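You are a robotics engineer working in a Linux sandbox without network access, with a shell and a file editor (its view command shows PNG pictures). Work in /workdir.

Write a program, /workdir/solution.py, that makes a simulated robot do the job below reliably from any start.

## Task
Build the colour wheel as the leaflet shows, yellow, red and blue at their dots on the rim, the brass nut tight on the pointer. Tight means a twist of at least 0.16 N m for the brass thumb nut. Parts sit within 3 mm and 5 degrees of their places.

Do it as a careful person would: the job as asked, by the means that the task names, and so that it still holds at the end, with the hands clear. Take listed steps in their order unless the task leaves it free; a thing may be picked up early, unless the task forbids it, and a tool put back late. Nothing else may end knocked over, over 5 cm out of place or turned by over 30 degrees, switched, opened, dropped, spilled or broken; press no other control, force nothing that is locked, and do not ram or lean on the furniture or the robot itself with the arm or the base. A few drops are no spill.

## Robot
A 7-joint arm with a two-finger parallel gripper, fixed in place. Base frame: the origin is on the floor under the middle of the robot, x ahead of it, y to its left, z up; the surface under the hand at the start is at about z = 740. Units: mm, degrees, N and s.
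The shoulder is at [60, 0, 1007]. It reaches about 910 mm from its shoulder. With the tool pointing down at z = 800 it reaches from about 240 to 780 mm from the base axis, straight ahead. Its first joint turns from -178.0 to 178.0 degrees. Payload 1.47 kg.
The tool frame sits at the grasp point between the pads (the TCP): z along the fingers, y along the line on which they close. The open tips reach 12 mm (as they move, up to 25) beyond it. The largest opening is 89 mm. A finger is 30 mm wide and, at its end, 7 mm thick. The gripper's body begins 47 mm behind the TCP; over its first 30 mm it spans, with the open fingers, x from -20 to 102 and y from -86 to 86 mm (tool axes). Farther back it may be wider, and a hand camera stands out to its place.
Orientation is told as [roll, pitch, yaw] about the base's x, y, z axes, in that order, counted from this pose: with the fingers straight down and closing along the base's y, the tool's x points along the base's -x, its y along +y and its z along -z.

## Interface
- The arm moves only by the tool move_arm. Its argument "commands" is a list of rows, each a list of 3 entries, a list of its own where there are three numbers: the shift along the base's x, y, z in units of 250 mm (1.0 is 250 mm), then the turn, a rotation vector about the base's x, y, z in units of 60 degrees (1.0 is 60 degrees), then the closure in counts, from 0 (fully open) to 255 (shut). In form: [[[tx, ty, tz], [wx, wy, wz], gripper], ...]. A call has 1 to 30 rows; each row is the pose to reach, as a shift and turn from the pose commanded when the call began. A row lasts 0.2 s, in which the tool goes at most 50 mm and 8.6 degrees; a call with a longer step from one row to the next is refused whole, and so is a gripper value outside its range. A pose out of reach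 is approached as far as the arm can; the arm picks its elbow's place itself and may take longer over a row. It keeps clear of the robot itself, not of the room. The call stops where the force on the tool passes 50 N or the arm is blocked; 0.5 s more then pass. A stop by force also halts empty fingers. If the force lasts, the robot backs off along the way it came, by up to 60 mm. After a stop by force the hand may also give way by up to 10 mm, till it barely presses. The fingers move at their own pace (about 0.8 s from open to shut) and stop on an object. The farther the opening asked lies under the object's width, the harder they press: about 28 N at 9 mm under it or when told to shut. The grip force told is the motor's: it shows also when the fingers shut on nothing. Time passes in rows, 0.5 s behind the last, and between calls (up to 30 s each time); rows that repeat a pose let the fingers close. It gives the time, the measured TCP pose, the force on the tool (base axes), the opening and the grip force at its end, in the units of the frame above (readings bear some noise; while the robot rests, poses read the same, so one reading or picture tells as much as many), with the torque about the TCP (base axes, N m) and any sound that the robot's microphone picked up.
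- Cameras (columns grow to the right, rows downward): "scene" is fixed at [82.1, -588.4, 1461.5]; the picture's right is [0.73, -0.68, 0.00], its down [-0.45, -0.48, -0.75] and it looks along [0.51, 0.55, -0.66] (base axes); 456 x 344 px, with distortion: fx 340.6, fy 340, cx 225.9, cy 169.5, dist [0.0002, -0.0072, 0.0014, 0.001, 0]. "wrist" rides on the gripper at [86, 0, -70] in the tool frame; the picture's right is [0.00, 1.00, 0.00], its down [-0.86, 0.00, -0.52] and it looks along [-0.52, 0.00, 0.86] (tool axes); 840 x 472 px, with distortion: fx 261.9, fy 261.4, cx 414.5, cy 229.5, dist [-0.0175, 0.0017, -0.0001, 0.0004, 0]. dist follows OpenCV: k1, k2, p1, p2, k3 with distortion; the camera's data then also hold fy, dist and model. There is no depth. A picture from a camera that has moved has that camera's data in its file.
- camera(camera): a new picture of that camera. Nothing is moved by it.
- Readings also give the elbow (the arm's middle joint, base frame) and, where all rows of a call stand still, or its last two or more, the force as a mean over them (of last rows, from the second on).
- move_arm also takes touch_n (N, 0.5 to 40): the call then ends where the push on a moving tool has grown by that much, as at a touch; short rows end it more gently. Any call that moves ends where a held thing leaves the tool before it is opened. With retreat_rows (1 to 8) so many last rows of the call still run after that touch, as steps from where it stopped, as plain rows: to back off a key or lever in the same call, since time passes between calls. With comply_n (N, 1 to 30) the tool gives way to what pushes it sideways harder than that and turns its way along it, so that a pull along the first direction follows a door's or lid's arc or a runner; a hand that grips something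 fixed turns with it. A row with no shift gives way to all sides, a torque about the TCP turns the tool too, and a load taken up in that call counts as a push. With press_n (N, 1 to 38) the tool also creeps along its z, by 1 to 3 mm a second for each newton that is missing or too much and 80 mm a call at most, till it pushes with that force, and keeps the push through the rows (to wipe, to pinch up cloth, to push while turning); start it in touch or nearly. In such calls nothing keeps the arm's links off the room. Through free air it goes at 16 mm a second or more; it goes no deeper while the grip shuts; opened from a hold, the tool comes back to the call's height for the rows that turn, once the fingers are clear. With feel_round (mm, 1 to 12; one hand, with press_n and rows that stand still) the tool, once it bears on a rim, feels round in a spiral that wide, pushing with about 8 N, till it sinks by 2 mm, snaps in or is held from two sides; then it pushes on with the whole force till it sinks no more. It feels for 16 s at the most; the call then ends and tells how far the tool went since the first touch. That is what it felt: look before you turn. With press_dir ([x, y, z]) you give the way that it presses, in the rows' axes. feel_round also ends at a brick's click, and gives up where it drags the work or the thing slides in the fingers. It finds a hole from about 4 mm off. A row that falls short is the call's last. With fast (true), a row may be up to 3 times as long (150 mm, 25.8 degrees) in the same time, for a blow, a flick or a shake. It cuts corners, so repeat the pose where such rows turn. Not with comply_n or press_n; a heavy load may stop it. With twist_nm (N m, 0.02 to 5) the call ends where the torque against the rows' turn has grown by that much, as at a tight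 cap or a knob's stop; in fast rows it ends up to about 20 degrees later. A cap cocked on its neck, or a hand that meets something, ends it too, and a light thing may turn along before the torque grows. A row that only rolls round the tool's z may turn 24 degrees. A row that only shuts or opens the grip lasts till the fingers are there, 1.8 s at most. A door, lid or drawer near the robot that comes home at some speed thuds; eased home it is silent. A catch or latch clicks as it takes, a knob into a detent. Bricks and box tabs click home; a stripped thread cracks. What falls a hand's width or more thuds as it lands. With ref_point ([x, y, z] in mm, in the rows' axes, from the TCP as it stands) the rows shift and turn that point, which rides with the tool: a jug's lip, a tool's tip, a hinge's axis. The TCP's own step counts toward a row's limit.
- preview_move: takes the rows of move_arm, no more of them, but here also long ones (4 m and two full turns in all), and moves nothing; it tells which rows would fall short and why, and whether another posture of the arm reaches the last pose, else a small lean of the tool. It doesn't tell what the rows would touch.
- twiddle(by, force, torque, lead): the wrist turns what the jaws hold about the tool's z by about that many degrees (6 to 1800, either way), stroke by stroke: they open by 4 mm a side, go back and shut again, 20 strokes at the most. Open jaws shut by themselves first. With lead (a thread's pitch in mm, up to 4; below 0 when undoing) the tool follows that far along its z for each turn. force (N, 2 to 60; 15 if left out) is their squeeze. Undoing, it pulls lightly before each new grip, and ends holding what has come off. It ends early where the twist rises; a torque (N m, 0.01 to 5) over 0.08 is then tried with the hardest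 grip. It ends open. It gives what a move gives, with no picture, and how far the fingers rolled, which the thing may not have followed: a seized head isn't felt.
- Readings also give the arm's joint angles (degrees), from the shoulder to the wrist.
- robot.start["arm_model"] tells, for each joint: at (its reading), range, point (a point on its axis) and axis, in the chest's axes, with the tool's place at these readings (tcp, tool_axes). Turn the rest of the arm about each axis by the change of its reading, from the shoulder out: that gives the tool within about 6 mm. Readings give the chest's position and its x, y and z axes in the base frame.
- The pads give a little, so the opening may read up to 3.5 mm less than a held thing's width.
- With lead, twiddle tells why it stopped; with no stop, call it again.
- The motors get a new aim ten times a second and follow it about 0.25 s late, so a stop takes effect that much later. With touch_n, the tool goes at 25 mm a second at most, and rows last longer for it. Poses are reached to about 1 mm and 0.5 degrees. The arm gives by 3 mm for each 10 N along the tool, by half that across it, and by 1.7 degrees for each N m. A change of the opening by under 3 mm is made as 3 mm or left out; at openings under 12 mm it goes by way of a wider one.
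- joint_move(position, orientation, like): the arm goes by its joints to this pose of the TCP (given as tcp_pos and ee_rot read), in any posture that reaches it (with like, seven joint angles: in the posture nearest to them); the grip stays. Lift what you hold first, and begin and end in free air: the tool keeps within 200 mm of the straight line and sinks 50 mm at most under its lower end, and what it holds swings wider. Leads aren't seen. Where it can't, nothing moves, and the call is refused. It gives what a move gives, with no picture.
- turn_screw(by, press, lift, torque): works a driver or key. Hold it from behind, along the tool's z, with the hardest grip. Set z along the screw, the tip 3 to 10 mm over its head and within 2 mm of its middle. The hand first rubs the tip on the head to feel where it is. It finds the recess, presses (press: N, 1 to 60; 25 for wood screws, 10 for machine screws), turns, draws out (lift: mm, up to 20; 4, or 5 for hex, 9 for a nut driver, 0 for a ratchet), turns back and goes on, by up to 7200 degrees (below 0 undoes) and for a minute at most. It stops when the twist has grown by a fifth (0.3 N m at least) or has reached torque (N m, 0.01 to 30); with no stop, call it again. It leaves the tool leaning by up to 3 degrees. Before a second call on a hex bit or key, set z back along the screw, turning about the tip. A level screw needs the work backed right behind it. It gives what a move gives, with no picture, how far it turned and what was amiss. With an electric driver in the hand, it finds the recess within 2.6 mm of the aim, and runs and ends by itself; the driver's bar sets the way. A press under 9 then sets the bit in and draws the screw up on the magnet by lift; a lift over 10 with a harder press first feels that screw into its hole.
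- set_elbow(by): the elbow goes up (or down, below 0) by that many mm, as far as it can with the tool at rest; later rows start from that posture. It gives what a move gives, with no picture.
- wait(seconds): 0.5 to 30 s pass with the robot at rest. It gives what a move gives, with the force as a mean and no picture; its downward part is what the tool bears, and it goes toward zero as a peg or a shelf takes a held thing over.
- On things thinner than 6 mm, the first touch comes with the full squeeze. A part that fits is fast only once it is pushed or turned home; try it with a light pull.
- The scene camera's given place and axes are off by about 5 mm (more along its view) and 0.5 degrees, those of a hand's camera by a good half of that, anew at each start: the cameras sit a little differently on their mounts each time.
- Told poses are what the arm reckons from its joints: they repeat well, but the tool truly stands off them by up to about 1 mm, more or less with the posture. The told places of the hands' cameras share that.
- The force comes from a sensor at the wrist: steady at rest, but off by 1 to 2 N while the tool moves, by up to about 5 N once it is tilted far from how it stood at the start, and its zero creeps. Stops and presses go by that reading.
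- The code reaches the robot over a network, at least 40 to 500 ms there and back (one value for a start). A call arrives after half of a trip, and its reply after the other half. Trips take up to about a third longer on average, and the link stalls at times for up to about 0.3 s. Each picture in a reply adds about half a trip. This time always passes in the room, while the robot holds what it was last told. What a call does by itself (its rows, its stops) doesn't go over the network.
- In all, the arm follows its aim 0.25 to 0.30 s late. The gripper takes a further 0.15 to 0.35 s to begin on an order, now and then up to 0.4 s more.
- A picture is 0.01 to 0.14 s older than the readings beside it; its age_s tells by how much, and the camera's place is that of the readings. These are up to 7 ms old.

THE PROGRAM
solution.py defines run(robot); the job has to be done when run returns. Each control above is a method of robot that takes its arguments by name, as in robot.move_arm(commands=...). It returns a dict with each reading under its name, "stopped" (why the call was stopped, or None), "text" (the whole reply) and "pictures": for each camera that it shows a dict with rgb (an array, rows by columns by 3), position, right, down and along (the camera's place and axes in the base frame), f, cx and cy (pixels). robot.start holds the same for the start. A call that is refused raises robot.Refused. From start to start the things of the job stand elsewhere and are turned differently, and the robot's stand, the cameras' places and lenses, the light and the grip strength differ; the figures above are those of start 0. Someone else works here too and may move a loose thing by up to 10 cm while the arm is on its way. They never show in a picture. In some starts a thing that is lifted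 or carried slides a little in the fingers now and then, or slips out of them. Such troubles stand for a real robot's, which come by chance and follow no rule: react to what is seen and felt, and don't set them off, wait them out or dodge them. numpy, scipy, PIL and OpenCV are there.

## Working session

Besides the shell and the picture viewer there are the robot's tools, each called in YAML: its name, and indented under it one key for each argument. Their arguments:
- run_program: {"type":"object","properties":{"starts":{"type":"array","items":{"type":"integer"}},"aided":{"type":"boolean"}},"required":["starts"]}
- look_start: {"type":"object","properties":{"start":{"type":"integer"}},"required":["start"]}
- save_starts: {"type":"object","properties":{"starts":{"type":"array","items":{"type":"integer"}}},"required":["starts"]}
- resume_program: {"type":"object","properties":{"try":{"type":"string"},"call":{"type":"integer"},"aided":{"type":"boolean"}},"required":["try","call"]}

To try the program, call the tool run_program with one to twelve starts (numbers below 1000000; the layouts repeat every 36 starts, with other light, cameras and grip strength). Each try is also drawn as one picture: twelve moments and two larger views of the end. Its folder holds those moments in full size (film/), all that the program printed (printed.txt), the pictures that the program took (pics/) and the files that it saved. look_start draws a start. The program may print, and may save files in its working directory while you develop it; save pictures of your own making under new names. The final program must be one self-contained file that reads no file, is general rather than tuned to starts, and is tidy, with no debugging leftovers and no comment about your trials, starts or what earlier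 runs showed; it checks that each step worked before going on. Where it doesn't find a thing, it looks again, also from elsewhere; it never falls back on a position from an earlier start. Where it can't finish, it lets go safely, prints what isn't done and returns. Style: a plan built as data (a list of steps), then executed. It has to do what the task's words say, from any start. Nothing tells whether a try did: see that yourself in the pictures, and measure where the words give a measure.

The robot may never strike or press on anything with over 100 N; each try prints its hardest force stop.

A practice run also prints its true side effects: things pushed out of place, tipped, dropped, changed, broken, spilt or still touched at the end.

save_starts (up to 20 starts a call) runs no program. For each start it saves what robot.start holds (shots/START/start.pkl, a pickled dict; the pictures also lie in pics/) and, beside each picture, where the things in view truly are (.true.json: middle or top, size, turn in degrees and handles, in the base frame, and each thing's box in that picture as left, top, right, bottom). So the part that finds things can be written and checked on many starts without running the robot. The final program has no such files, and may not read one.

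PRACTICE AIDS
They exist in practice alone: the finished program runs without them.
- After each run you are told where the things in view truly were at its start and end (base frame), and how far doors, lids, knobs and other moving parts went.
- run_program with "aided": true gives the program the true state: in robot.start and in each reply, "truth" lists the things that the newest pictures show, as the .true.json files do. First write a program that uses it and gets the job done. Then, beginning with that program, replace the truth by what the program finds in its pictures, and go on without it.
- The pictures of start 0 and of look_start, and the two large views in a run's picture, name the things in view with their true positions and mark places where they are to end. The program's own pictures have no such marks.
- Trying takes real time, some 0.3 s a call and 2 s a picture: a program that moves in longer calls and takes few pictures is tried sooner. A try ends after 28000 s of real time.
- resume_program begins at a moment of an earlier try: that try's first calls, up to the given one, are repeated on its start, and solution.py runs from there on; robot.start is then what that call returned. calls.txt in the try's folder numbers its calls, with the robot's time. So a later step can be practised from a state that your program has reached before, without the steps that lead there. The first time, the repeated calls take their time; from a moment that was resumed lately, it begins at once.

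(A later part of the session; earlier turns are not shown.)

```bash
cd /workdir; python3 - <<'E'
import glob,cv2,numpy as np
fs=sorted(glob.glob('runs/037_start247/pics/*_wrist.png'))[-18:]
ims=[]
for f in fs:
    im=cv2.imread(f)[:330,210:630].copy()
    cv2.putText(im,f.split('/')[-1][:3],(5,20),0,.7,(0,0,255),2);ims.append(cv2.resize(im,(280,220)))
cv2.imwrite('/tmp/m247.png',np.vstack([np.hstack(ims[i:i+6]) for i in range(0,18,6)]))
E
cat runs/036_*/printed.txt
```

```text
The nut bears a twist of 0.43 N m.
The colour wheel is built.
The nut bears a twist of 0.31 N m.
The colour wheel is built.
Trying to set in the pale orange segment: the pale orange is no longer where it was seen
The nut bears a twist of 0.46 N m.
The colour wheel is built.
The nut bears a twist of 0.39 N m.
The colour wheel is built.
The nut bears a twist of 0.29 N m.
The colour wheel is built.
The nut bears a twist of 0.50 N m.
The colour wheel is built.
```

View /tmp/m247.png

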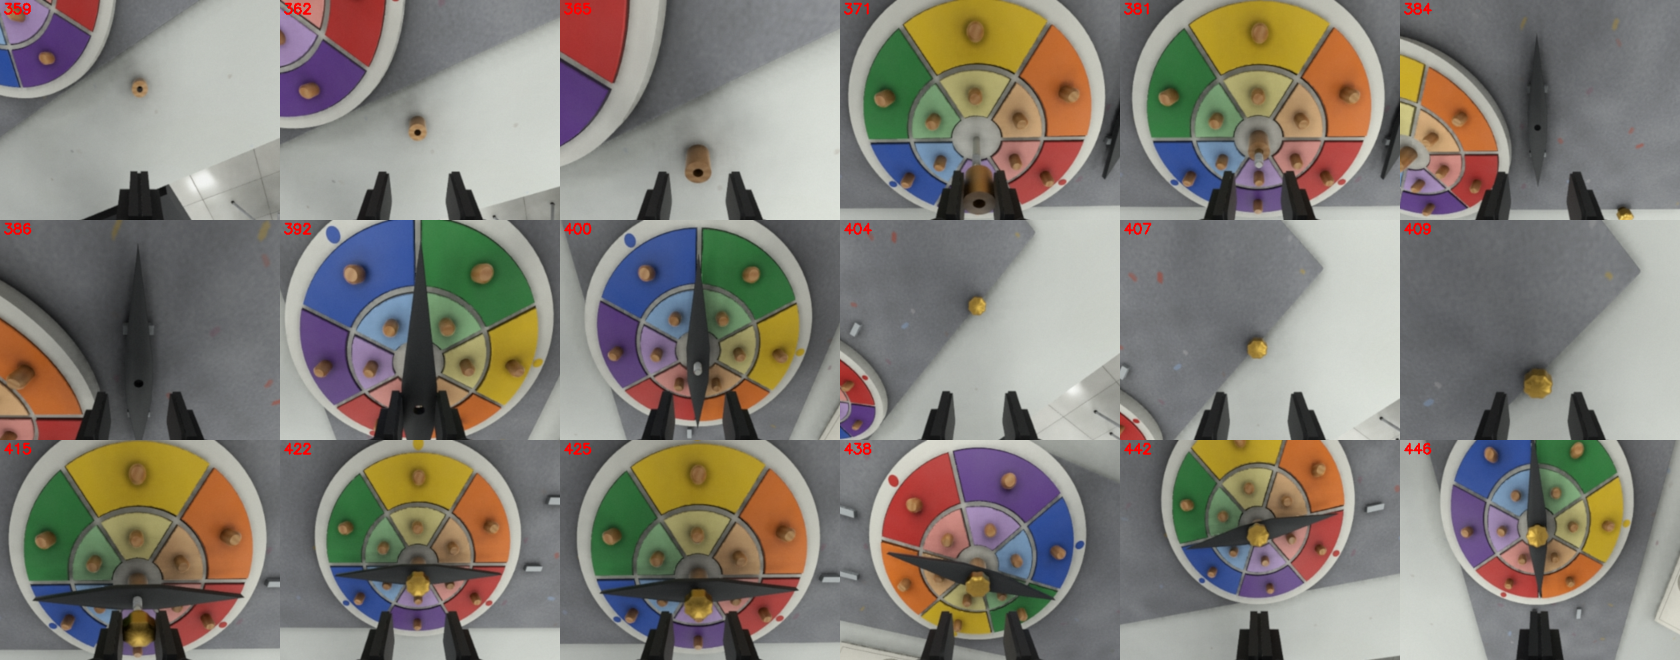

